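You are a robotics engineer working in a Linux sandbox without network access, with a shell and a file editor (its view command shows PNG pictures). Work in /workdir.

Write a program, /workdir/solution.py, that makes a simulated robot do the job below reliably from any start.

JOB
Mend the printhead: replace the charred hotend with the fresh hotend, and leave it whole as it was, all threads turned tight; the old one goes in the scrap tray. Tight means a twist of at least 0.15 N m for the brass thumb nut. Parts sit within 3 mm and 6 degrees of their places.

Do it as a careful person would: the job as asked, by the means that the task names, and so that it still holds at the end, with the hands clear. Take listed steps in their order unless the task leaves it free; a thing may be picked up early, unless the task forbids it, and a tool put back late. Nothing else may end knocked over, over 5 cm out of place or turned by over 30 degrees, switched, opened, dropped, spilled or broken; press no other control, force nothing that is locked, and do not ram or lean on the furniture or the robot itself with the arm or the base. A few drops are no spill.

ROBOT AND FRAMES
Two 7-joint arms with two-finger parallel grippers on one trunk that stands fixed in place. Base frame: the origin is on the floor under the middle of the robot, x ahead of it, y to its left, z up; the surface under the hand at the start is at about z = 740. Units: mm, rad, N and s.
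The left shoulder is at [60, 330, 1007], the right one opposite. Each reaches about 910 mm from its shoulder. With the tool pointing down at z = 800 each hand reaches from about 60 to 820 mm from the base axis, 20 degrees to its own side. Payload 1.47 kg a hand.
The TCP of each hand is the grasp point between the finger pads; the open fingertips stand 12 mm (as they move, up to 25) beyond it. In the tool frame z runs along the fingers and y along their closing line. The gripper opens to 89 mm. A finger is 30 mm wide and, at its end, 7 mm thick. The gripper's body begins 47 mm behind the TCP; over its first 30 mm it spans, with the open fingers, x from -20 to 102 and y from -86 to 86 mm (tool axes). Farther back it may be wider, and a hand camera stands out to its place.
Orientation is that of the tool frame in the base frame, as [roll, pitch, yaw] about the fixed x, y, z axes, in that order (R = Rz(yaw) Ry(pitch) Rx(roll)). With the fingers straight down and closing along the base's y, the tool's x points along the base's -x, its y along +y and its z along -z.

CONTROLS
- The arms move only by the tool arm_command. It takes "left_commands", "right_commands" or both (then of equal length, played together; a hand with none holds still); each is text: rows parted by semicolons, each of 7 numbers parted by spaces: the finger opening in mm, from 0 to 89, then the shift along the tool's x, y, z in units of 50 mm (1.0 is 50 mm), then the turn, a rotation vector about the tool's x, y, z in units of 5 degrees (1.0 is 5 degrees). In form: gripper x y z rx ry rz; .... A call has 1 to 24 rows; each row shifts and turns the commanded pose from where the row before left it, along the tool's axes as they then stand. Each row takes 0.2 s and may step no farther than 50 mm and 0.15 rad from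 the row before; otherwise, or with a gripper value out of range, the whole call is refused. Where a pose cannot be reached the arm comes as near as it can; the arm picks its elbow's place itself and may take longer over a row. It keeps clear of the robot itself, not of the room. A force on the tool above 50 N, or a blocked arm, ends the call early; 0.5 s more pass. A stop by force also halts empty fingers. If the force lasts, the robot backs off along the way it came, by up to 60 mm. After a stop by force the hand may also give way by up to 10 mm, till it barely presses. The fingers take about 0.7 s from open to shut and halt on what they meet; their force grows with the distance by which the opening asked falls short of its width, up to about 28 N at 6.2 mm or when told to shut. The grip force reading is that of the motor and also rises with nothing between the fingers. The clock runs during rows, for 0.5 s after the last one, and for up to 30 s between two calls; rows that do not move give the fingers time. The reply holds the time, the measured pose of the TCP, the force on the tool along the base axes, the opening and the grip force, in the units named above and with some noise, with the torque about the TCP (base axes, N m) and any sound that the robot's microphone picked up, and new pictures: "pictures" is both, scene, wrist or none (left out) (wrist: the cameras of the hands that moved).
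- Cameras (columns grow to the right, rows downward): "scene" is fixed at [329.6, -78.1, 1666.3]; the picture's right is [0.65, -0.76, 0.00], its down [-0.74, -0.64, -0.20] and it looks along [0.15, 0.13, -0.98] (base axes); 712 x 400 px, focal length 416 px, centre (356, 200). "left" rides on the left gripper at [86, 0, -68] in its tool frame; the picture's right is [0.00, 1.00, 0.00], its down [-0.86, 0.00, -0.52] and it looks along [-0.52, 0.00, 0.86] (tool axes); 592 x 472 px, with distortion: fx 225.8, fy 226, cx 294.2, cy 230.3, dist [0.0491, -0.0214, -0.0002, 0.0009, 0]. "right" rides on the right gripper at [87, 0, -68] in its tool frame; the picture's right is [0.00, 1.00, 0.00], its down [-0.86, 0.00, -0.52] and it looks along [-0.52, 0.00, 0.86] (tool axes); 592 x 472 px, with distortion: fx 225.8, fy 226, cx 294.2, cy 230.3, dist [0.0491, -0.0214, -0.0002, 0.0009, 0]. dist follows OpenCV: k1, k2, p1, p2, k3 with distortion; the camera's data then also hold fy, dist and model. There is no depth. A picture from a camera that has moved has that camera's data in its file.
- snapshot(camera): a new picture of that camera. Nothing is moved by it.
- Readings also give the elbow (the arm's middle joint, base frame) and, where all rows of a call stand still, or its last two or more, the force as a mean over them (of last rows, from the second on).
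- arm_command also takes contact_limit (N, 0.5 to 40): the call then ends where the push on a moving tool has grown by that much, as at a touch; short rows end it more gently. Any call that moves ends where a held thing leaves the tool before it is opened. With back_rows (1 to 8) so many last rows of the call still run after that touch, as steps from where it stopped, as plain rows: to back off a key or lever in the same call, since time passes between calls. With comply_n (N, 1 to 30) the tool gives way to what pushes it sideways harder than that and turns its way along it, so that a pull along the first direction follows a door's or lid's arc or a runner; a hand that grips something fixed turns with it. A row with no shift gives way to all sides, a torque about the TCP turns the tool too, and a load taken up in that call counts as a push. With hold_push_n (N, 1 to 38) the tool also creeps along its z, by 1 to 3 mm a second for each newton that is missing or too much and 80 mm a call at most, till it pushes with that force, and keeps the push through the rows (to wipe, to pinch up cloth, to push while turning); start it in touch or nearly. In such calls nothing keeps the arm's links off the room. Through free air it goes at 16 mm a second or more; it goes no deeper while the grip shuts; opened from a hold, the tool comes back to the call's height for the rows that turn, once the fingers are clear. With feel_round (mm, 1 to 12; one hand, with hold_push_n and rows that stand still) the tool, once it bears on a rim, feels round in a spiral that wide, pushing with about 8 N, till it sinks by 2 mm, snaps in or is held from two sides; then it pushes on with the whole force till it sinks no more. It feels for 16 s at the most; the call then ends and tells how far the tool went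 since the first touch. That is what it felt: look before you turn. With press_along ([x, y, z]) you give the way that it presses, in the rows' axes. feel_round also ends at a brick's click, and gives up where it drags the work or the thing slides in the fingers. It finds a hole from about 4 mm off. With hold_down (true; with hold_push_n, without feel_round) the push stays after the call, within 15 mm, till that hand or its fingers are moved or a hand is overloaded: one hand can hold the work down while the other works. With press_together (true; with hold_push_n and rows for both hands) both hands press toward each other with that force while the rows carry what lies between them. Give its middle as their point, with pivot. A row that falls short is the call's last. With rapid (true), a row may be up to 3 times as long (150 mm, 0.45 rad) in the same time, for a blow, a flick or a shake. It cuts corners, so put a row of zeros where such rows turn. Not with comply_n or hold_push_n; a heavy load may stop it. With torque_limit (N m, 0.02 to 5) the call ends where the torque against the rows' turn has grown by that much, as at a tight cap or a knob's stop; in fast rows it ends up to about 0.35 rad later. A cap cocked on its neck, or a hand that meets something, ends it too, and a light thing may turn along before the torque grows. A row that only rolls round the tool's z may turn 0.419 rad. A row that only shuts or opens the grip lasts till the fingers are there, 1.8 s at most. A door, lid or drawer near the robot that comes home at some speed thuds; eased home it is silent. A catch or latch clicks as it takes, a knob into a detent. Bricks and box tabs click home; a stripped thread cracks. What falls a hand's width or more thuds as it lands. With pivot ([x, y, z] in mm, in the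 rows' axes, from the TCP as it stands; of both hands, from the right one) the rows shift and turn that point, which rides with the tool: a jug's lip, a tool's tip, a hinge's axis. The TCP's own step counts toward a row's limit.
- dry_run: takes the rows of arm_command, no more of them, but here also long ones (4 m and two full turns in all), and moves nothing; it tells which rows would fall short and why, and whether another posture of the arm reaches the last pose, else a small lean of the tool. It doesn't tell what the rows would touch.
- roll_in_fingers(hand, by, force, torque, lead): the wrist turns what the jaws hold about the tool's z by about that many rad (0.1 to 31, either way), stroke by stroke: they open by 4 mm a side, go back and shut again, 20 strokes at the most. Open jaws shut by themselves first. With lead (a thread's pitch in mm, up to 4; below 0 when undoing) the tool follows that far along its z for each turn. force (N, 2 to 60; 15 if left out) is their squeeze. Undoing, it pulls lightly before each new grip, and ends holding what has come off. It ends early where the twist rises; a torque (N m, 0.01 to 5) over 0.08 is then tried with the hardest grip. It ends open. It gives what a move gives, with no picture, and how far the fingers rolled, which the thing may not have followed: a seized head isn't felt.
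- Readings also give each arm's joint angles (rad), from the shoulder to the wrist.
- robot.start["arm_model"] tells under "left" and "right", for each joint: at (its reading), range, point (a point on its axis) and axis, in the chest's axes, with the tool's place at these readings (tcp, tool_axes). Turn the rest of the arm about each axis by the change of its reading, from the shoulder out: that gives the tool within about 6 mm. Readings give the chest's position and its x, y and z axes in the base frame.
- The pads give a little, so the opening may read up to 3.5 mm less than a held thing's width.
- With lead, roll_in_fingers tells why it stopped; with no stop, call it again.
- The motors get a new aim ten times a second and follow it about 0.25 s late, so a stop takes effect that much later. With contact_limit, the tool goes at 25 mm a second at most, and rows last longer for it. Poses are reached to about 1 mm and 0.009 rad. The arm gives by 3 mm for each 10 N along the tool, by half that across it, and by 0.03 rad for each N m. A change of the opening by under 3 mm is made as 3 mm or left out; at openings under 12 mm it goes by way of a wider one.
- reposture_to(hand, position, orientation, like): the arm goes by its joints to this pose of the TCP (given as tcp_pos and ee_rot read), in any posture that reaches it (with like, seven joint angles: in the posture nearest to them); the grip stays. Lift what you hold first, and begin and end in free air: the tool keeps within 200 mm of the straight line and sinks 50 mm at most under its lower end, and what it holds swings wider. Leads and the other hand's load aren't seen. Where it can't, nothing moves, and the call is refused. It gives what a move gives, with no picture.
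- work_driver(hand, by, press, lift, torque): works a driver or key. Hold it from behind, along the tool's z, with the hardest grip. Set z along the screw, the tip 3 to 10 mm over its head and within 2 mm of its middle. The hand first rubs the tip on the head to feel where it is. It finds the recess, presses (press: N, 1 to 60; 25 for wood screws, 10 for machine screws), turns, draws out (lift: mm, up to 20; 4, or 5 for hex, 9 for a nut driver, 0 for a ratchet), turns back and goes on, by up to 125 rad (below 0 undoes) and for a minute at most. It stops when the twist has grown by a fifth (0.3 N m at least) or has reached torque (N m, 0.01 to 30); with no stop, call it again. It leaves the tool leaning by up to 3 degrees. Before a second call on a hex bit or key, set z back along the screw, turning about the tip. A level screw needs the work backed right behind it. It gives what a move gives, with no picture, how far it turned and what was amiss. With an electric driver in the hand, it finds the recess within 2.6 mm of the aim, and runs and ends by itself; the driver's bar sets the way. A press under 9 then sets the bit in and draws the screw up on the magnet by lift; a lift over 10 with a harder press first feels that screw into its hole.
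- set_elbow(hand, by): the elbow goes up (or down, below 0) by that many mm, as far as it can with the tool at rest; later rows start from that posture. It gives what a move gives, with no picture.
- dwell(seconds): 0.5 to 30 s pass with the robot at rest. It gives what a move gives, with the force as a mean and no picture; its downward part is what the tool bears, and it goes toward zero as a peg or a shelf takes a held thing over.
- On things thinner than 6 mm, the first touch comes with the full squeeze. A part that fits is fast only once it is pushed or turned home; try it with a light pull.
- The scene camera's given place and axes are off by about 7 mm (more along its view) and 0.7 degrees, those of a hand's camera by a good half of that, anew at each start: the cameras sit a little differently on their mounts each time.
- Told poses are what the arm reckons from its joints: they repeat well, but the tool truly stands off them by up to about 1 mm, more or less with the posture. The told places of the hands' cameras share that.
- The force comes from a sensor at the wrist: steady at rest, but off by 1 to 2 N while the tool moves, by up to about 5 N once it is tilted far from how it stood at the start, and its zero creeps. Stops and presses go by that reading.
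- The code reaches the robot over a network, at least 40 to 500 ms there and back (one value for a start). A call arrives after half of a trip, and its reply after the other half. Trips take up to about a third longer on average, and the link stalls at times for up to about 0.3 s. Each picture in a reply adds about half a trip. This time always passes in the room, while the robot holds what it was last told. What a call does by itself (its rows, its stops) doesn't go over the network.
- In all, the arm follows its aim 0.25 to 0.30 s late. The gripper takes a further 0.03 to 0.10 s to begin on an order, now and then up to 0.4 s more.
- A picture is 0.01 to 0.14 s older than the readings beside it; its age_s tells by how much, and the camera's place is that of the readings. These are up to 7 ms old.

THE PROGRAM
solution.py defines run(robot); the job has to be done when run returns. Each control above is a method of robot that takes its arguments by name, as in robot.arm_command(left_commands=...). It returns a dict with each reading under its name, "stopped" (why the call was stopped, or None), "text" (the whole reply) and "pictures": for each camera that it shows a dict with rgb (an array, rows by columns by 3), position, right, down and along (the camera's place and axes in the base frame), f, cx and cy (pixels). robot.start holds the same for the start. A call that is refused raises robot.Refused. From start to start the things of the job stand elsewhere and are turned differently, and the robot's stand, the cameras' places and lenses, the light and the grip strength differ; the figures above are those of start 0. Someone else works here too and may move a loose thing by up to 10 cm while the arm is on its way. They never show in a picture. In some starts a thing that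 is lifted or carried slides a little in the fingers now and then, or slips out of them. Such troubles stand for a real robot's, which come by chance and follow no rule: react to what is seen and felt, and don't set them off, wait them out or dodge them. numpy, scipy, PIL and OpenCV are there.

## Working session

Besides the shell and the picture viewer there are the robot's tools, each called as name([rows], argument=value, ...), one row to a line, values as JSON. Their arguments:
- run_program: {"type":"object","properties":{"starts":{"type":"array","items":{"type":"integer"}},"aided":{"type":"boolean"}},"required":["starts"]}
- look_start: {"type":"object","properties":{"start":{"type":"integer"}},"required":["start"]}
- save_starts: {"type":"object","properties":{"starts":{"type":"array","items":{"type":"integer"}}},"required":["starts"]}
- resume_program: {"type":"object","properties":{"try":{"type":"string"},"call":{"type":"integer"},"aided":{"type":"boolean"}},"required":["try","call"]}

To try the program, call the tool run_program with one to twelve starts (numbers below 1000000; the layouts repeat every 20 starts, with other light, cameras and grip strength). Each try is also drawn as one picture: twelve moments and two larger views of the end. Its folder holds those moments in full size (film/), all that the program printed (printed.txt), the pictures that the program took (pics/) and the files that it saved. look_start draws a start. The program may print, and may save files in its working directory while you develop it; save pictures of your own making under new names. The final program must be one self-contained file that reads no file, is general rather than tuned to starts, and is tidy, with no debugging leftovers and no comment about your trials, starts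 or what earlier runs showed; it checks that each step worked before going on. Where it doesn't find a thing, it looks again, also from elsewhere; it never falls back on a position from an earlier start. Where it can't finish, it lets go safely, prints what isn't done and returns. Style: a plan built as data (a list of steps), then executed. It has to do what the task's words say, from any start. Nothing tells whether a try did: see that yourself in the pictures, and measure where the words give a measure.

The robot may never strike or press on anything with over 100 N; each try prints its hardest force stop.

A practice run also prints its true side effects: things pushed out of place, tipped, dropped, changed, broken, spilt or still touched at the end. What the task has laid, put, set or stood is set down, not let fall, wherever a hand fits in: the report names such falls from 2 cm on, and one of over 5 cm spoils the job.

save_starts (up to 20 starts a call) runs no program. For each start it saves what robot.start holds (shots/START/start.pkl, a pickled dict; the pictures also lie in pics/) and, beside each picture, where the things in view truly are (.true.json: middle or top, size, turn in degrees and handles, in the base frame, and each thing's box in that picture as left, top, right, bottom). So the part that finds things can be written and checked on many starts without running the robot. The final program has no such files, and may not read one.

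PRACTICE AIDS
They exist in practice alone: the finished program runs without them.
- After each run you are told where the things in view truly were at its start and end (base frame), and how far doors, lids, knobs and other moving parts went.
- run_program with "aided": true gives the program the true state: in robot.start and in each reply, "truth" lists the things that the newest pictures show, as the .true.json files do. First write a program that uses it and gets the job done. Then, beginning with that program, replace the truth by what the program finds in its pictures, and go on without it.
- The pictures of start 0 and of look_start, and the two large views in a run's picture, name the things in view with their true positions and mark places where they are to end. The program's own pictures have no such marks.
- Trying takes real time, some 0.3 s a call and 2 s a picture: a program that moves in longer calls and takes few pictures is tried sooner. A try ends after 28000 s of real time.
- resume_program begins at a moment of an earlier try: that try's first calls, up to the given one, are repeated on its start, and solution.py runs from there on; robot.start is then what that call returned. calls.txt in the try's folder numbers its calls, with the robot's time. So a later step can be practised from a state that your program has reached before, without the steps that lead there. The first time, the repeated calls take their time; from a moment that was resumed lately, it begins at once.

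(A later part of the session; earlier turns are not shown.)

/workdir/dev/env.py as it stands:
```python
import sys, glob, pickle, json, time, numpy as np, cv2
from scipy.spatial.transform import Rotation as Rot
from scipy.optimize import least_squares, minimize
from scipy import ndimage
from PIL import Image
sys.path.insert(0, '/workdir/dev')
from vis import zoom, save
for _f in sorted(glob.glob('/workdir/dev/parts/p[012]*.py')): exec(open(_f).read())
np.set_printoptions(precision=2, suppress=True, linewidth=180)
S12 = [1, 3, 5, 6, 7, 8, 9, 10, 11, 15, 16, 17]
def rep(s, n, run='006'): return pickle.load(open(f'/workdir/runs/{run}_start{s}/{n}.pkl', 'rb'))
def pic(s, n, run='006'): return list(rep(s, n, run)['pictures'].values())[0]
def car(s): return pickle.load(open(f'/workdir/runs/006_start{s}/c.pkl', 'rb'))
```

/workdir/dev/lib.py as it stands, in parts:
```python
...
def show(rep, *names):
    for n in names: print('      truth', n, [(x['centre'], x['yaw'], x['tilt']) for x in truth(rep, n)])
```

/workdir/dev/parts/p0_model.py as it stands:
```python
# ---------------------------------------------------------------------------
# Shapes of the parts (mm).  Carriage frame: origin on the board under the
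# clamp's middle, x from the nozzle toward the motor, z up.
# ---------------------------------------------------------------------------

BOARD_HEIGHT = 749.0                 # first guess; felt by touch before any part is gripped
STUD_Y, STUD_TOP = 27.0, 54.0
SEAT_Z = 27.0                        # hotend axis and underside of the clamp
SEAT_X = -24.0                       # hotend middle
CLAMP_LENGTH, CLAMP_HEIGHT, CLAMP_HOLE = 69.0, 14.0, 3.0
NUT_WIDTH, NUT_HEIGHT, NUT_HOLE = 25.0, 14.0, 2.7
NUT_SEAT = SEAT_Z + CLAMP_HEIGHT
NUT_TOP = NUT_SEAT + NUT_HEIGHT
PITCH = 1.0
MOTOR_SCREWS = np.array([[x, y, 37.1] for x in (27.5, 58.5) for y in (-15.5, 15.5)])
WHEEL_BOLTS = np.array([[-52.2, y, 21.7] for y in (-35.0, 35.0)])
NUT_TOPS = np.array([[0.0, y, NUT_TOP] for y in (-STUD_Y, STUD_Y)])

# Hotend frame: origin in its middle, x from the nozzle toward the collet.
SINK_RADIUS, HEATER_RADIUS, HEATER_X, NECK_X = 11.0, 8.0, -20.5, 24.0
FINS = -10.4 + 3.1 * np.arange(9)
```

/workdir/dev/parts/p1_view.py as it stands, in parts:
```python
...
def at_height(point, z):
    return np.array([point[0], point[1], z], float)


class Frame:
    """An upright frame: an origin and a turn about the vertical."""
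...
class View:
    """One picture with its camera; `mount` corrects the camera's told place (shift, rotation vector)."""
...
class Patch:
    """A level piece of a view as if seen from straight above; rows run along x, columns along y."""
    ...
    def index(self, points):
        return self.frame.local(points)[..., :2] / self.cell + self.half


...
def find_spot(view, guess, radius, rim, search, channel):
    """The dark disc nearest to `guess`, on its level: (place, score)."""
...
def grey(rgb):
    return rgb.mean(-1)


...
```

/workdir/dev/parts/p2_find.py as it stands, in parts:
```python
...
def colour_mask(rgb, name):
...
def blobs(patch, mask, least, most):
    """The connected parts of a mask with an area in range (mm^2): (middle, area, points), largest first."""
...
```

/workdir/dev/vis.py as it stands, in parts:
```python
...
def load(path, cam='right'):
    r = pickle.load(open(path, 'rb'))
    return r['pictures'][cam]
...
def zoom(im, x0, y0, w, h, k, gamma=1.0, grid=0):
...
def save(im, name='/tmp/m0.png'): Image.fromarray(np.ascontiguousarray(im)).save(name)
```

```bash
cd /workdir/dev; ls ../runs/005_start0 | tr '\n' ' '; cat > /tmp/t1.py <<'E'
exec(open('/workdir/dev/env.py').read())
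ims=[pic(0,n,'005')['rgb'] for n in ['nrheld','clamp_held','clamp_down','bare1']]
ims=[zoom(i,146,90,300,240,2) for i in ims]
save(np.vstack([np.hstack(ims[:2]),np.hstack(ims[2:])]))
st=pickle.load(open('/workdir/shots/0/start.pkl','rb'))
print([j['range'] for j in st['arm_model']['left']['joints']] if 'joints' in st['arm_model']['left'] else st['arm_model']['left'])
print([k for k in st])
L=[]
for s in range(20):
    T=json.load(open(f'/workdir/shots/{s}/pics/000_scene.true.json'))['things']
    c=[t for t in T if t['name']=='printhead carriage'][0]['centre']; L.append((s,*[int(x) for x in c]))
print(L)
E
python3 /tmp/t1.py; cut -c1-200 ../runs/005_start0/printed.txt | sed -n 1,45p
```

```text
bare0.pkl bare1.pkl bare2.pkl calls.txt clamp_down.pkl clamp_grip.pkl clamp_held.pkl clamp_on.pkl film film.png nl0.pkl nl5.pkl nl6.pkl nl7.pkl nlheld.pkl nr0.pkl nr5.pkl nr6.pkl nr7.pkl nrheld.pkl pics printed.txt solution.py top.pkl {'at': [1.52961, -0.52849, -1.10462, 2.07747, -0.48101, 1.34757, -2.5419], 'range': [[-3.05433, 3.05433], [-2.02458, 2.05949], [-3.05433, 3.05433], [-0.05236, 3.15905], [-3.05433, 3.05433], [-1.65806, 3.10669], [-3.05433, 3.05433]], 'point': [[60.0, 330.0, 0.0], [60.0, 330.0, 0.0], [53.9, 477.6, 253.0], [101.6, 459.2, 264.9], [409.9, 291.3, 256.3], [409.9, 291.3, 256.3], [472.7, 248.3, 159.4]], 'axis': [[0.0, 0.0, -1.0], [0.9992, 0.0412, 0.0], [0.0208, -0.5038, -0.8636], [0.4173, 0.7893, -0.4504], [-0.8045, 0.5514, 0.2208], [0.5655, 0.8247, 0.001], [-0.001, -0.0006, 1.0]], 'slides': [False, False, False, False, False, False, False], 'tcp': [472.8, 248.4, 9.6], 'tool_axes': [[-1.0, 0.0014, -0.001], [0.0014, 1.0, 0.0006], [0.001, 0.0006, -1.0]]}
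['stopped', 'text', 't', 'left_tcp_pos', 'left_ee_rot', 'left_contact_force', 'left_ft_torque', 'left_opening', 'left_gripper_force', 'left_joint angles', 'left_elbow', 'right_tcp_pos', 'right_ee_rot', 'right_contact_force', 'right_ft_torque', 'right_opening', 'right_gripper_force', 'right_joint angles', 'right_elbow', 'chest position', 'chest axes', 'pictures', 'arm_model']
[(0, 540, 20, 776), (1, 490, 20, 776), (2, 540, -30, 776), (3, 490, -80, 776), (4, 540, 20, 776), (5, 490, 20, 776), (6, 640, 20, 776), (7, 640, -30, 776), (8, 590, -30, 776), (9, 490, 70, 776), (10, 440, 70, 776), (11, 490, -30, 776), (12, 590, 20, 776), (13, 490, -30, 776), (14, 640, -30, 776), (15, 590, 70, 776), (16, 590, -80, 776), (17, 540, -80, 776), (18, 540, 70, 776), (19, 590, -30, 776)]
1798544943.3410382
   1.6 go [ 400.  420. 1050.] e [-0.1 -0.2 -0.2] [-0.1 -0.2 -0.1] F [ 0.  -0.1 -0.2] T 0.01 o 88.9 j7 -2.747 left joints allow a turn about the tool's z of: [0.873, -6.283]
   3.7 go [540.  -7. 900.] e [ 0.4  0.3 -0.6] [-0.2 -0.1  0.2] F [ 0.  -0.1  0. ] T -0.01 o 88.9 j7 -2.143
   5.3 go [540.  -7. 840.] e [ 0.2 -0.2 -0.5] [-0.3  0.1  0.1] F [-0.1 -0.2  0. ] T 0.0 o 35.6 j7 -2.103
   8.4 wind [540.  -7. 840.] e [0.8 0.5 0.4] [-0.1 -0.1 -0.3] F [0.6 0.3 0.4] T 0.01 o 35.6 j7 2.239
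   9.7 go [540.  -7. 818.] e [ 0.  -0.2  0.5] [-0.2  0.   0.1] F [0.1 0.4 0.1] T 0.0 o 35.6 j7 2.239
  10.8 shut [540.  -7. 818.] e [-0.3 -0.3  0.3] [-0.2  0.   0.1] F [-0.33  0.22  0.26] T 0.01 o 24.7 j7 2.239
  14.1 turn [540.  -7. 818.] e [0.8 0.7 0.8] [ 0.1 -0.2  0.2] F [2.1 1.7 1.1] T -0.01 o 24.4 j7 -2.536
  15.5 pull [540.   -7.  821.8] e [ 0.4  0.3 -3. ] [ 0.1 -0.2  0.2] F [ 3.8   3.75 -5.47] T -0.01 o 24.4 j7 -2.534
      truth brass thumb nut [([540.0, 46.0, 797.0], -90.0, 0), ([540.0, -8.0, 798.0], -165.0, 0)]
      truth printhead carriage [([540.0, 19.0, 776.0], -90.0, 0)]
  16.8 back [540.   -7.  818.8] e [ 0.4  0.4 -0. ] [ 0.1 -0.1  0. ] F [0.3 0.6 0. ] T 0.02 o 24.4 j7 -2.532
  20.5 wind [540.   -7.  818.8] e [0.8 0.  0.9] [ 0.2  0.1 -0.5] F [0.7 0.  0.2] T -0.01 o 34.8 j7 2.234
  21.8 shut [540.   -7.  818.8] e [-0.2  0.2  0.3] [ 0.2  0.2 -0.3] F [-0.49  0.3   0.17] T -0.02 o 24.7 j7 2.232
  25.1 turn [540.   -7.  818.8] e [0.8 0.6 1. ] [ 0.  -0.2  0. ] F [1.9 1.8 1.5] T 0.0 o 24.7 j7 -2.532
  26.4 pull [540.   -7.  822.7] e [ 0.4  0.3 -2.9] [ 0.1 -0.3  0. ] F [ 3.49  3.65 -5.37] T 0.01 o 24.7 j7 -2.531
  27.4 back [540.   -7.  819.7] e [0.4 0.3 0.1] [ 0.  -0.2 -0.1] F [0.  0.1 0.2] T 0.02 o 24.7 j7 -2.52
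  31.1 wind [540.   -7.  819.7] e [ 0.6 -0.5  0.4] [ 0.3  0.  -0.2] F [ 0.   0.2 -0.2] T 0.0 o 34.8 j7 2.224
  32.2 shut [540.   -7.  819.7] e [-0.4  0.   0.3] [ 0.3 -0.  -0. ] F [-0.69 -0.19  0.23] T -0.01 o 24.7 j7 2.222
  35.5 turn [540.   -7.  819.7] e [0.7 0.4 0.7] [ 0.1 -0.3  0. ] F [1.9 1.6 0.7] T 0.02 o 24.7 j7 -2.529
  36.9 pull [540.   -7.  823.6] e [ 0.4  0.2 -3.1] [ 0.1 -0.3 -0.1] F [ 4.17  3.87 -5.71] T 0.01 o 24.7 j7 -2.529
  37.9 back [540.   -7.  820.6] e [ 0.4  0.3 -0.1] [-0.  -0.3 -0.1] F [0.7 0.1 0.2] T 0.0 o 24.7 j7 -2.527
  41.6 wind [540.   -7.  820.6] e [ 0.6 -0.6  0.8] [ 0.2 -0.1 -0.1] F [0.2 0.3 0.1] T 0.0 o 34.8 j7 2.224
  42.7 shut [540.   -7.  820.6] e [-0.2 -0.2  0.2] [ 0.2 -0.   0.1] F [-0.72 -0.01  0.2 ] T -0.01 o 24.7 j7 2.222
  46.0 turn [540.   -7.  820.6] e [0.6 0.3 1.1] [-0.  -0.1  0. ] F [-0.3 -0.5  2. ] T 0.01 o 24.7 j7 -2.531
  47.3 pull [540.   -7.  824.4] e [ 0.4  0.2 -2.8] [ 0.  -0.2 -0.2] F [ 2.38  2.32 -5.39] T 0.01 o 24.7 j7 -2.527
  48.5 back [540.   -7.  821.4] e [0.4 0.2 0.2] [-0.  -0.1 -0.2] F [0.5 0.3 0. ] T 0.01 o 24.7 j7 -2.527
  52.1 wind [540.   -7.  821.4] e [-0.2  0.1  0.3] [ 0.1  0.2 -0.5] F [ 0.5 -0.3  0.3] T -0.01 o 34.8 j7 2.238
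  53.2 shut [540.   -7.  821.4] e [ 0.  -0.2  0. ] [ 0.1  0.2 -0.3] F [-0.56  0.21  0.24] T 0.0 o 24.7 j7 2.234
  56.5 turn [540.   -7.  821.4] e [0.5 0.3 0.8] [-0.  -0.1  0. ] F [-0.6 -0.5 -0.1] T -0.02 o 24.7 j7 -2.525
  57.8 pull [540.   -7.  825.2] e [ 0.3  0.5 -2.9] [-0.1 -0.2 -0.2] F [ 1.52  1.64 -6.68] T 0.0 o 24.7 j7 -2.524
  58.9 back [540.   -7.  822.2] e [ 0.3  0.4 -0. ] [-0.  -0.1 -0.2] F [-0.9 -1.2 -0.4] T 0.0 o 24.7 j7 -2.522
  62.6 wind [540.   -7.  822.2] e [ 0.8 -0.2  1.1] [ 0.1  0.  -0.3] F [ 0.2 -0.1  0.1] T 0.0 o 34.8 j7 2.239
  63.7 shut [540.   -7.  822.2] e [0.1 0.1 0.9] [ 0.1  0.1 -0.1] F [-0.6  -0.14  0.34] T -0.01 o 24.7 j7 2.238
  67.1 turn [540.   -7.  822.2] e [0.9 0.4 1.4] [ 0.1 -0.4  0. ] F [2.4 2.  1.2] T -0.03 o 24.4 j7 -2.529
  68.4 pull [540.   -7.  826.1] e [ 0.7  0.2 -2.4] [ 0.2 -0.4  0.1] F [ 4.67  4.23 -5.65] T -0.01 o 24.4 j7 -2.531
      truth brass thumb nut [([540.0, 46.0, 797.0], -90.0, 0), ([540.0, -8.0, 801.0], -117.0, 0)]
      truth printhead carriage [([540.0, 19.0, 776.0], -90.0, 0)]
  69.8 back [540.   -7.  823.1] e [0.7 0.4 0.5] [ 0.1 -0.3  0.1] F [1.2 0.8 0.1] T 0.02 o 24.4 j7 -2.531
  73.5 wind [540.   -7.  823.1] e [ 0.3 -0.5  0.8] [ 0.1 -0.  -0.2] F [ 0.2  0.  -0.1] T 0.01 o 34.8 j7 2.239
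  75.0 shut [540.   -7.  823.1] e [ 0.  -0.3  0.5] [ 0.1  0.  -0. ] F [-0.25  0.18  0.05] T 0.0 o 24.7 j7 2.238
  78.3 turn [540.   -7.  823.1] e [0.6 0.2 1.3] [-0.  -0.1 -0.1] F [-0.5 -1.1  1.9] T 0.01 o 24.7 j7 -2.527
  79.6 pull [540.  -7. 827.] e [ 0.5  0.1 -2.6] [ 0.1 -0.1 -0.1] F [ 2.04  1.81 -5.24] T 0.0 o 24.7 j7 -2.529
      truth brass thumb nut [([540.0, 46.0, 797.0], -90.0, 0), ([540.0, -8.0, 802.0], -179.0, 0)]
      truth printhead carriage [([540.0, 19.0, 776.0], -90.0, 0)]
```

View /tmp/m0.png

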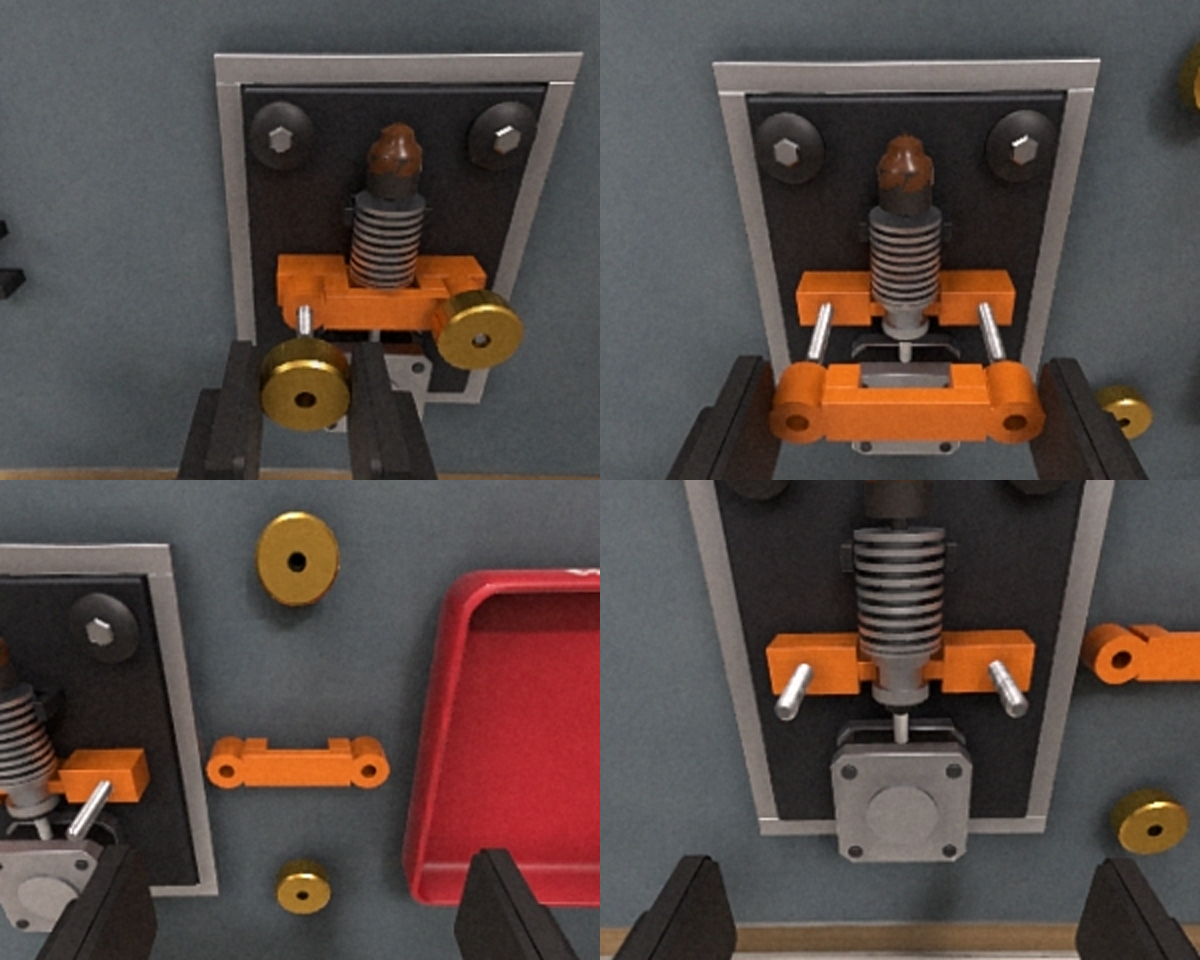

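```bash
cd /workdir/dev; cat >> parts/p1_view.py <<'E'


def redness(rgb):
    return rgb[..., 0]
E
cat > parts/p2b_find.py <<'E'
def find_nut(view, middle, half, z):
    """The upright nut nearest to `middle` with its top at the height z: its hole's place, or None."""
    patch = Patch(view, at_height(middle, z), half, 1.0)
    mask = ndimage.binary_opening(colour_mask(patch.rgb, "brass"))
    for place, _, _ in sorted(blobs(patch, mask, 120, 1400), key=lambda blob: np.linalg.norm(blob[0] - middle)):
        hole, score = find_spot(view, place, NUT_HOLE, 3.0, 13.0, redness)
        if score > 0.75:
            return hole
    return None


def clamp_by_holes(view, frame, search):
    """Refine the frame of the clamp's top face by its two holes; None if they don't show."""
    found = [find_spot(view, frame.place([0, y, 0]), CLAMP_HOLE, 2.0, search, redness) for y in (-STUD_Y, STUD_Y)]
    (first, _), (second, _) = found
    span = second - first
    if min(score for _, score in found) < 0.6 or abs(np.linalg.norm(span) - 2 * STUD_Y) > 3.0:
        return None
    return Frame((first + second) / 2, np.arctan2(-span[0], span[1]))


def find_clamp(view, middle, half, z):
    """The clamp nearest to `middle` with its top at the height z: the frame of its top face, or None."""
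    patch = Patch(view, at_height(middle, z), half, 1.0)
    mask = ndimage.binary_opening(colour_mask(patch.rgb, "orange"))
    for place, _, points in sorted(blobs(patch, mask, 600, 2600), key=lambda blob: np.linalg.norm(blob[0] - middle)):
        length = np.linalg.svd(points - place, full_matrices=False)[2][0]
        frame = clamp_by_holes(view, Frame(place, np.arctan2(-length[0], length[1])), 9.0)
        if frame:
            return frame
    return None


def find_tray(view, board):
    """The scrap tray's frame on the board with x along its length, or None."""
    patch = Patch(view, [560.0, 0.0, board + TRAY_RIM], (330, 560), 2.0)
    mask = ndimage.binary_fill_holes(ndimage.binary_closing(colour_mask(patch.rgb, "red"), iterations=3))
    for _, _, points in blobs(patch, mask, 6000, 24000):
        middle, sides, angle = cv2.minAreaRect(points[:, :2].astype(np.float32))
        if np.all(np.abs(np.sort(sides) - TRAY_SIZE - 8.0) < 18.0):
            return Frame([*middle, board], np.radians(angle + (90.0 if sides[1] > sides[0] else 0.0)))
    return None


def bare_board(patch):
    """Which cells of a patch at the board's height show nothing but the board."""
    board = colour_mask(patch.rgb, "board") & patch.seen
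    if board.sum() < 100:
        return board
    usual = np.median(patch.rgb[board], axis=0)
    light = grey(patch.rgb) / usual.mean()
    tint = np.linalg.norm(patch.rgb / np.maximum(light, 0.01)[..., None] - usual, axis=-1) / usual.mean()
    return ndimage.binary_closing(patch.seen & (light > 0.45) & (light < 1.6) & (tint < 0.25))


def free_spot(view, wish, size, yaw, reach=110.0):
    """The place nearest to `wish` where a rectangle of that size and yaw lies on bare board, or None."""
    patch = Patch(view, wish, reach + np.array(size) / 2, 2.0, yaw)
    fits = ndimage.minimum_filter(bare_board(patch), [int(side / 2) | 1 for side in size], mode="constant")
    if not fits.any():
        return None
    places = patch.points[fits]
    return places[np.argmin(np.linalg.norm(places - wish, axis=-1))]
E
cat >> parts/p0_model.py <<'E'

TRAY_SIZE, TRAY_FLOOR, TRAY_RIM = np.array([110.0, 130.0]), 4.0, 25.0
E
cat > /tmp/t1.py <<'E'
exec(open('/workdir/dev/env.py').read())
M=pickle.load(open('/workdir/dev/mounts006.pkl','rb'))
tiles=[]
for s in S12:
    c=car(s)+[0,0,749]
    v=View(pic(s,'right_v0'),M[s])
    p=Patch(v,c+[0,-40,0],(150,280),2.0)
    b=bare_board(p)
    im=p.rgb.copy(); im[~b]=im[~b]*0.5+[127,0,127]
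    out=[]
    for wish,size in (([-100,0,0],(36,110)),([-100,85,0],(40,60)),([-100,145,0],(40,60))):
        f=free_spot(v,c+wish,size,0.); out.append(None if f is None else (f-c)[:2])
    t=find_tray(View(pic(s,'tray')),749.); t2=find_tray(v,749.)
    st=pickle.load(open(f'/workdir/shots/{s}/start.pkl','rb')); t3=find_tray(View(st['pictures']['scene']),749.)
    print(s,out,[x and ((x.origin-c)[:2].round(),round(np.degrees(x.yaw))) for x in (t,t2,t3)])
    tiles.append(im.astype(np.uint8))
save(np.vstack([np.hstack(tiles[i:i+4]) for i in (0,4,8)]))
v=View(pic(0,'clamp_down','005')); T=rep(0,'clamp_down','005')['truth']
print([(t['name'],t['centre']) for t in T if 'nut' in t['name'] or 'clamp' in t['name']])
f=find_clamp(v,np.array([540,115,763.]),100,763.); print(f and (f.origin,np.degrees(f.yaw)))
print(find_nut(v,np.array([450,115,763.]),60,763.),find_nut(v,np.array([620,115,763.]),60,763.))
E
python3 /tmp/t1.py
```

```text
1 [array([-100.,    0.]), array([-100.,   85.]), array([-100.,  145.])] [(array([ -2., 192.]), 180), (array([ -1., 185.]), 180), (array([ -7., 187.]), 1)]
3 [array([-100.,    0.]), array([-100.,   85.]), array([-100.,  145.])] [(array([  3., 191.]), 0), (array([  2., 185.]), 180), (array([  4., 165.]), 180)]
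5 [array([-100.,    0.]), array([-100.,   85.]), array([-100.,  145.])] [(array([ -1., 193.]), 180), (array([  2., 183.]), 180), (array([  6., 195.]), 180)]
6 [array([-100.,    0.]), array([-98.,  85.]), array([-98., 145.])] [(array([  1., 196.]), 180), (array([  2., 185.]), 180), (array([  0., 176.]), 0)]
7 [array([-100.,    0.]), array([-100.,   85.]), array([-100.,  145.])] [(array([  6., 196.]), 180), (array([  0., 184.]), 180), (array([  7., 185.]), 90)]
8 [array([-100.,    0.]), array([-100.,   85.]), array([-100.,  145.])] [(array([ -1., 186.]), 180), (array([  0., 185.]), 180), (array([-25., 199.]), 180)]
9 [array([-100.,    0.]), array([-100.,   85.]), array([-100.,  145.])] [(array([  6., 193.]), 180), (array([ -1., 183.]), 0), (array([  4., 201.]), 90)]
10 [array([-100.,    0.]), array([-100.,   85.]), array([-100.,  145.])] [(array([  3., 191.]), 180), (array([  1., 183.]), 180), None]
11 [array([-100.,    0.]), array([-100.,   85.]), array([-100.,  145.])] [(array([  7., 191.]), 180), (array([  0., 183.]), 180), None]
15 [array([-100.,    0.]), array([-98.,  85.]), array([-98., 145.])] [(array([ -5., 185.]), 180), (array([  0., 187.]), 180), (array([  6., 191.]), 180)]
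16 [array([-100.,    0.]), array([-100.,   85.]), array([-100.,  145.])] [(array([  5., 194.]), 180), (array([  0., 182.]), 180), None]
17 [array([-100.,    0.]), array([-100.,   85.]), array([-100.,  145.])] [(array([  6., 188.]), 180), (array([  0., 184.]), 180), (array([ -5., 201.]), 0)]
[('hotend clamp', [543.0, 114.0, 756.0]), ('brass thumb nut', [609.0, 116.0, 756.0]), ('brass thumb nut', [470.0, 115.0, 756.0])]
(array([543.12, 115.85, 763.  ]), np.float64(-0.6962758623370252))
[471.06 116.26 763.  ] [609.29 117.36 763.  ]
```

View /tmp/m0.png

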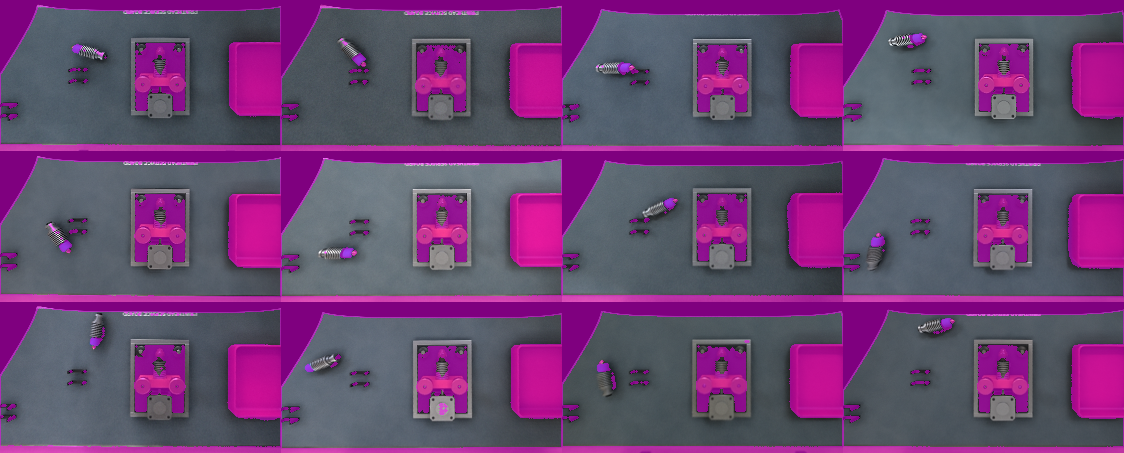

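```bash
cd /workdir/dev; python3 - <<'E'
p='parts/p2b_find.py'
s=open(p).read()
a=s.index('def bare_board'); b=s.index('def free_spot')
s=s[:a]+'''def bare_board(patch):
    """Which cells of a patch at the board's height show nothing but the smooth, even board."""
    board = colour_mask(patch.rgb, "board") & patch.seen
    if board.sum() < 100:
        return board
    usual = np.median(patch.rgb[board], axis=0)
    light = grey(patch.rgb) / usual.mean()
    tint = np.linalg.norm(patch.rgb / np.maximum(light, 0.01)[..., None] - usual, axis=-1) / usual.mean()
    rough = ndimage.morphological_gradient(ndimage.gaussian_filter(light, 0.6), 3) > 0.2
    covered = ndimage.binary_closing(rough | (light < 0.45) | (light > 1.7) | (tint > 0.25), np.ones((5, 5)))
    labels, _ = ndimage.label(patch.seen & ~covered)
    return (labels > 0) & (np.bincount(labels.ravel())[labels] * patch.cell ** 2 > 2500)


'''+s[b:]
open(p,'w').write(s)
E
sed -i 's/2\.0)$/1.5)/; s/(150,280)/(150,210)/; s/c+\[0,-40,0\]/c+[0,-50,0]/' /tmp/t1.py; sed -i 's/patch = Patch(view, wish, reach + np.array(size) \/ 2, 2.0, yaw)/patch = Patch(view, wish, reach + np.array(size) \/ 2, 1.5, yaw)/; s/\[int(side \/ 2) | 1 for side in size\]/[int(side \/ patch.cell) | 1 for side in size]/' parts/p2b_find.py; python3 /tmp/t1.py | cut -c1-80
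```

```text
1 [array([-100.,    0.]), array([-100.,   85.]), array([-100.,  145.])] [(array(
3 [array([-100.,    0.]), array([-98.5,  85. ]), array([-100.,  145.])] [(array(
5 [array([-100.,    0.]), array([-97.,  85.]), array([-100.,  145.])] [(array([ 
6 [array([-100.,    0.]), array([-98.5,  85. ]), array([-98.5, 145. ])] [(array(
7 [array([-100.,    0.]), array([-100.,   85.]), array([-100.,  145.])] [(array(
8 [array([-100.,    0.]), array([-100.,   85.]), array([-100.,  145.])] [(array(
9 [array([-100.,    0.]), array([-100.,   85.]), array([-100.,  145.])] [(array(
10 [array([-100.,    0.]), array([-98.5,  85. ]), array([-100.,  145.])] [(array
11 [array([-100.,    0.]), array([-100.,   85.]), array([-100.,  145.])] [(array
15 [array([-100.,    0.]), array([-98.5,  85. ]), array([-98.5, 145. ])] [(array
16 [array([-100.,    0.]), array([-100.,   85.]), array([-100.,  145.])] [(array
17 [array([-100.,    0.]), array([-100.,   85.]), array([-100.,  145.])] [(array
[('hotend clamp', [543.0, 114.0, 756.0]), ('brass thumb nut', [609.0, 116.0, 756
(array([543.12, 115.85, 763.  ]), np.float64(-0.6962758623370252))
[471.06 116.26 763.  ] [609.29 117.36 763.  ]
```

View /tmp/m0.png

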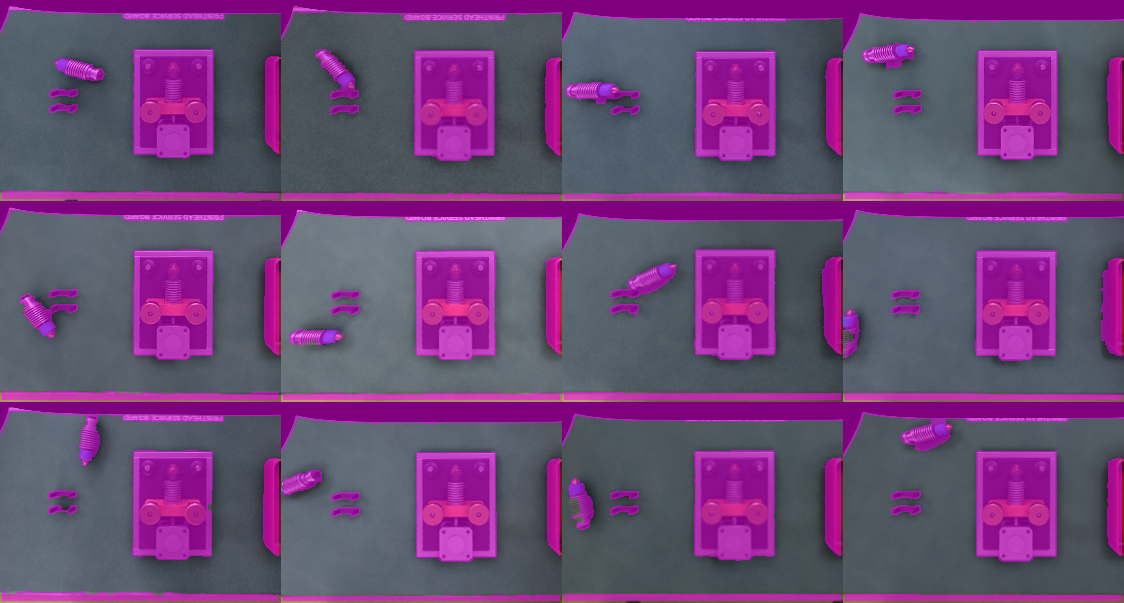

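```bash
cd /workdir; cat runs/00[2-6]*/printed.txt | grep -o -i -E "(stopped|out of reach|short|sound|heard|click|thud).{0,160}" | sed -E 's/[-0-9.]+/N/g' | sort | uniq -c | sort -rn | head -12; tail -22 runs/005_start0/printed.txt | cut -c1-220; head -5 runs/005_start0/calls.txt | cut -c1-200
```

```text
     36 out of reach, approached as far as the arm can: row N (row N: joint N at its end (N is at the shoulder); short by N mm and N rad) left joints allow a turn about the t
     18 stopped in row N (right hand): the force on the tool changed by as much as was asked; the commanded pose now lies on the row's line, as far along as t
      7 stopped in row N (right hand): the force on the tool changed by as much as was asked; the commanded pose now lies on the row's line, as far along as the tool got t N
      2 out of reach, approached as far as the arm can: row N (row N: the arm is stretched; short by N mm and N rad) stops so far: N, the hardest at N N
      2 out of reach, approached as far as the arm can: row N (row N: the arm is stretched; short by N mm and N rad)
      1 stopped: it has come off its thread and is still held
      1 stopped': None, 't': N, 'left_tcp_pos': [N, N, N], 'left_ee_rot': [N, N, N], 'left_contact_force': [N, N, N], 'left_mean force': [N
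      1 stopped in row N (right hand): the held thing left the tool; the commanded pose is now the measured one
      1 stopped in row N (right hand): the force on the tool passed its limit at N N (the readings are from after the stop); the commanded pose is now the me
      1 stopped in row N (right hand): the force on the tool passed its limit at N N (the readings are from after the stop); the commanded pose is now the m
 196.4 go [609.5 116.3 778.4] e [0. 0. 0.] [0. 0. 0.] F [-0.1 -0.2  0.2] T 0.0 o 24.7 j7 -2.197 stopped in row 5 (right hand): the force on the tool changed by as much as was asked; the commanded pose now lies on the row
 197.4 jaw 40 [609.5 116.3 778.4] e [0. 0. 0.] [0.1 0.  0. ] F [ 0.06 -0.13  0.11] T -0.01 o 40.0 j7 -2.197
 198.5 go [610. 115. 850.] e [ 0.  -1.2 -0.9] [0. 0. 0.] F [ 0.5 -0.3 -1. ] T -0.01 o 40.0 j7 -2.231
 200.0 go [540.  20. 850.] e [ 0.4 -1.   0.3] [-0. -0.  0.] F [0.7 0.  0.1] T -0.01 o 88.9 j7 -2.066
 201.3 go [540.  20. 815.] e [-0.4 -0.4 -0.2] [ 0.   0.2 -0.4] F [ 0.   0.1 -0.6] T 0.01 o 88.9 j7 -2.04
 202.8 go [540.  20. 799.] e [ 0.4 -0.5  0. ] [ 0.   0.2 -0.4] F [0.  0.1 0. ] T -0.01 o 88.9 j7 -2.032
 204.6 jaw 0 [540.  20. 799.] e [ 0.3 -0.4  0.4] [ 0.   0.2 -0.4] F [-0.03  0.06  0.11] T -0.01 o 68.9 j7 -2.032
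      truth hotend clamp [([540.0, 19.0, 783.0], -90.0, 0)]
 207.2 go [540.  20. 835.] e [ 0.1 -0.2  0.2] [ 0.   0.2 -0.4] F [ 0.   0.3 -0.2] T -0.01 o 68.9 j7 -2.056
      truth hotend clamp [([540.0, 20.0, 819.0], -90.0, 0)]
      truth charred hotend [([516.0, 20.0, 776.0], -90.0, 0)]
 209.6 go [540. 115. 835.] e [ 0.8 -1.1  0.2] [ 0.   0.1 -0.4] F [0.  0.1 0.1] T -0.01 o 68.9 j7 -2.018
 211.2 go [542.7 114.2 784.1] e [0. 0. 0.] [0. 0. 0.] F [ 0.7 -0.1  1.7] T -0.04 o 68.9 j7 -1.986 stops so far: 1, the hardest at 50 N stopped in row 3 (right hand): the force on the tool passed its limit at 50 N (the re
 212.6 go [542.3 113.9 783.9] e [0. 0. 0.] [0. 0. 0.] F [ 0.1 -0.7  0.8] T 0.0 o 68.9 j7 -1.983 stops so far: 1, the hardest at 50 N stopped in row 3 (right hand): the force on the tool changed by as much as was asked; t
 213.7 jaw 80 [542.3 113.9 783.9] e [ 0.   0.2 -0.1] [-0.3  0.4  0.1] F [ 0.1  -0.3   0.08] T 0.0 o 80.1 j7 -1.988 stops so far: 1, the hardest at 50 N
 215.5 go [540. 115. 840.] e [-1.   1.6 -1.1] [-0.3  0.4 -0. ] F [-0.2  0.2 -0.4] T -0.01 o 80.1 j7 -2.007 stops so far: 1, the hardest at 50 N
      truth hotend clamp [([543.0, 114.0, 756.0], -91.0, 0)]
      truth brass thumb nut [([609.0, 116.0, 756.0], 90.0, 0), ([470.0, 115.0, 756.0], 97.0, 0)]
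 217.2 go [540.  20. 830.] e [-0.1  0.9 -0.2] [-0.3  0.4 -0. ] F [0.2 0.  0. ] T -0.01 o 88.9 j7 -2.044 stops so far: 1, the hardest at 50 N
 218.4 go [585.  20. 830.] e [-0.3  1.2 -0.6] [-0.3  0.6 -0. ] F [-0.1  0.1 -0.3] T -0.02 o 88.9 j7 -2.131 stops so far: 1, the hardest at 50 N
 221.9 go [515.  20. 830.] e [-0.2  1.6  0.3] [-0.1  0.1  0.1] F [0.  0.4 0. ] T 0.0 o 88.9 j7 -0.579 stops so far: 1, the hardest at 50 N
1798545422.277711
1 1.6 s arm_command
2 3.7 s arm_command
3 3.9 s snapshot
4 5.3 s arm_command
5 8.4 s arm_command
```

```bash
cd /workdir; grep -l "held thing left" runs/*/printed.txt; f=$(grep -l "held thing left" runs/*/printed.txt | head -1); grep -B8 -A5 "held thing left" $f | cut -c1-230; grep -h "passed its limit" runs/006*/printed.txt | cut -c1-260
```

```text
runs/006_start1/printed.txt
  22.3 goyaw -105 [ 423.6 -189.4  840. ] e [-0.5 -0.5 -0.5] [-0.1 -0.1  0. ] F [-0.2  0.2 -0.5] T 0.0 o 88.8 j7 -0.909
      truth fresh hotend [([443.0, -117.0, 760.0], -15.0, 0)]
  23.7 goyaw -105 [ 435.8 -144.   815. ] e [0.4 0.5 0.4] [-0.2 -0.   0.1] F [-0.1  0.2  0. ] T 0.0 o 88.8 j7 -0.888
      truth fresh hotend [([443.0, -117.0, 760.0], -15.0, 0)]
  25.5 goyaw -105 [ 435.8 -144.   800. ] e [-0.2 -0.2  0. ] [-0.2  0.1  0. ] F [0.  0.  0.2] T 0.0 o 29.9 j7 -0.909
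  27.7 go [ 435.8 -144.   778. ] e [ 0.3 -0.6  0.1] [-0.1  0.1  0.1] F [0.3 0.  0.3] T 0.01 o 29.9 j7 -0.942
  29.1 jaw 0 [ 435.8 -144.   778. ] e [ 0.3 -0.7  0.1] [-0.2  0.   0. ] F [0.21 0.   0.35] T 0.01 o 15.2 j7 -0.942
      truth fresh hotend [([443.0, -117.0, 760.0], -14.0, 0)]
  30.9 go [ 435.9 -144.3  834.2] e [0. 0. 0.] [0. 0. 0.] F [-0.3  0.3  0.3] T 0.0 o 0.0 j7 -0.867 stopped in row 4 (right hand): the held thing left the tool; the commanded pose is now the measured one
      truth fresh hotend [([441.0, -128.0, 760.0], -16.0, 0)]
  33.5 goyaw -180 [438.  20. 845.] e [-0.7  0.5  0.3] [-0.3  0.1 -0.1] F [ 0.1 -0.1 -0.2] T 0.01 o 0.0 j7 0.675
      truth fresh hotend [([441.0, -128.0, 760.0], -16.0, 0)]
  35.8 goyaw -90 [385.  10. 845.] e [-0.5 -0.9 -0.2] [ 0.1 -0.2 -0.1] F [ 0.2 -0.3  0.1] T 0.0 o 0.0 j7 -0.754
      truth fresh hotend [([441.0, -128.0, 760.0], -16.0, 0)]
```

```bash
cd /workdir/dev; cat > /tmp/t1.py <<'E'
exec(open('/workdir/dev/env.py').read())
for s in S12:
    line=str(s)
    for n in ['held0','held1','held2','held3']:
        try: q=rep(s,n)
        except: continue
        t=[a for a in q['truth'] if a['name']=='fresh hotend']
        if not t: continue
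        t=t[0]
        line+=f" | {np.round((np.array(t['centre'])-q['tcp'])@q['R'],1)} {t['tilt']}"
    print(line)
E
python3 /tmp/t1.py; ls ../runs/006_start1 | tr '\n' ' '
```

```text
1 | [28.6 -0.5 18. ] 0 | [17.2  0.6 74.2] 0 | [  4.  148.   86.1] 0 | [-137.1   56.4   84.9] 0
3
5
6 | [29.3 -0.2 18.8] 0 | [29.3  0.1 18.2] 0 | [29.2  0.1 18.3] 0 | [29.3  0.1 18.5] 0
7 | [27.7  0.2 18.1] 0 | [27.7 -0.1 17.3] 0 | [25.7 -1.3 19.1] 1 | [26.8 -0.9 18.2] 1
8 | [27.4 -0.8 18.7] 3 | [27.3 -0.5 18.5] 3 | [27.5 -0.8 18.7] 3 | [27.2  1.5 19.3] 3
9 | [28.9  0.2 18.2] 1 | [28.6  0.5 17.9] 1 | [28.2 -0.2 19. ] 1 | [28.4  0.  18.6] 1
10 | [27.9 -0.5 17.1] 0 | [28.2  0.2 17.2] 0 | [27.7 -0.7 16.8] 0 | [28.6  0.1 16.9] 0
11 | [28.1  0.4 17.8] 1 | [28.7  0.5 17.8] 1 | [28.2 -0.4 18.1] 1 | [29.2 -0.4 17.6] 1
15
16 | [27.7 -0.6 17.5] 0 | [28.9 -0.1 17.5] 0 | [27.7 -1.7 17. ] 0 | [28.9  0.2 17. ] 0
17 | [28.3  0.  17.6] 0 | [28.6 -0.2 18.5] 3 | [27.7  0.2 19. ] 3 | [28.  -0.4 19.4] 3
c.pkl calls.txt film film.png fresh0.pkl fresh1.pkl fresh2.pkl fresh3.pkl held0.pkl held1.pkl held2.pkl held3.pkl laid.pkl left_park.pkl left_v0.pkl left_v1.pkl left_v2.pkl left_v3.pkl left_v4.pkl left_v5.pkl pics printed.txt right_v0.pkl right_v1.pkl right_v2.pkl right_v3.pkl right_v4.pkl right_v5.pkl solution.py tray.pkl 
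```

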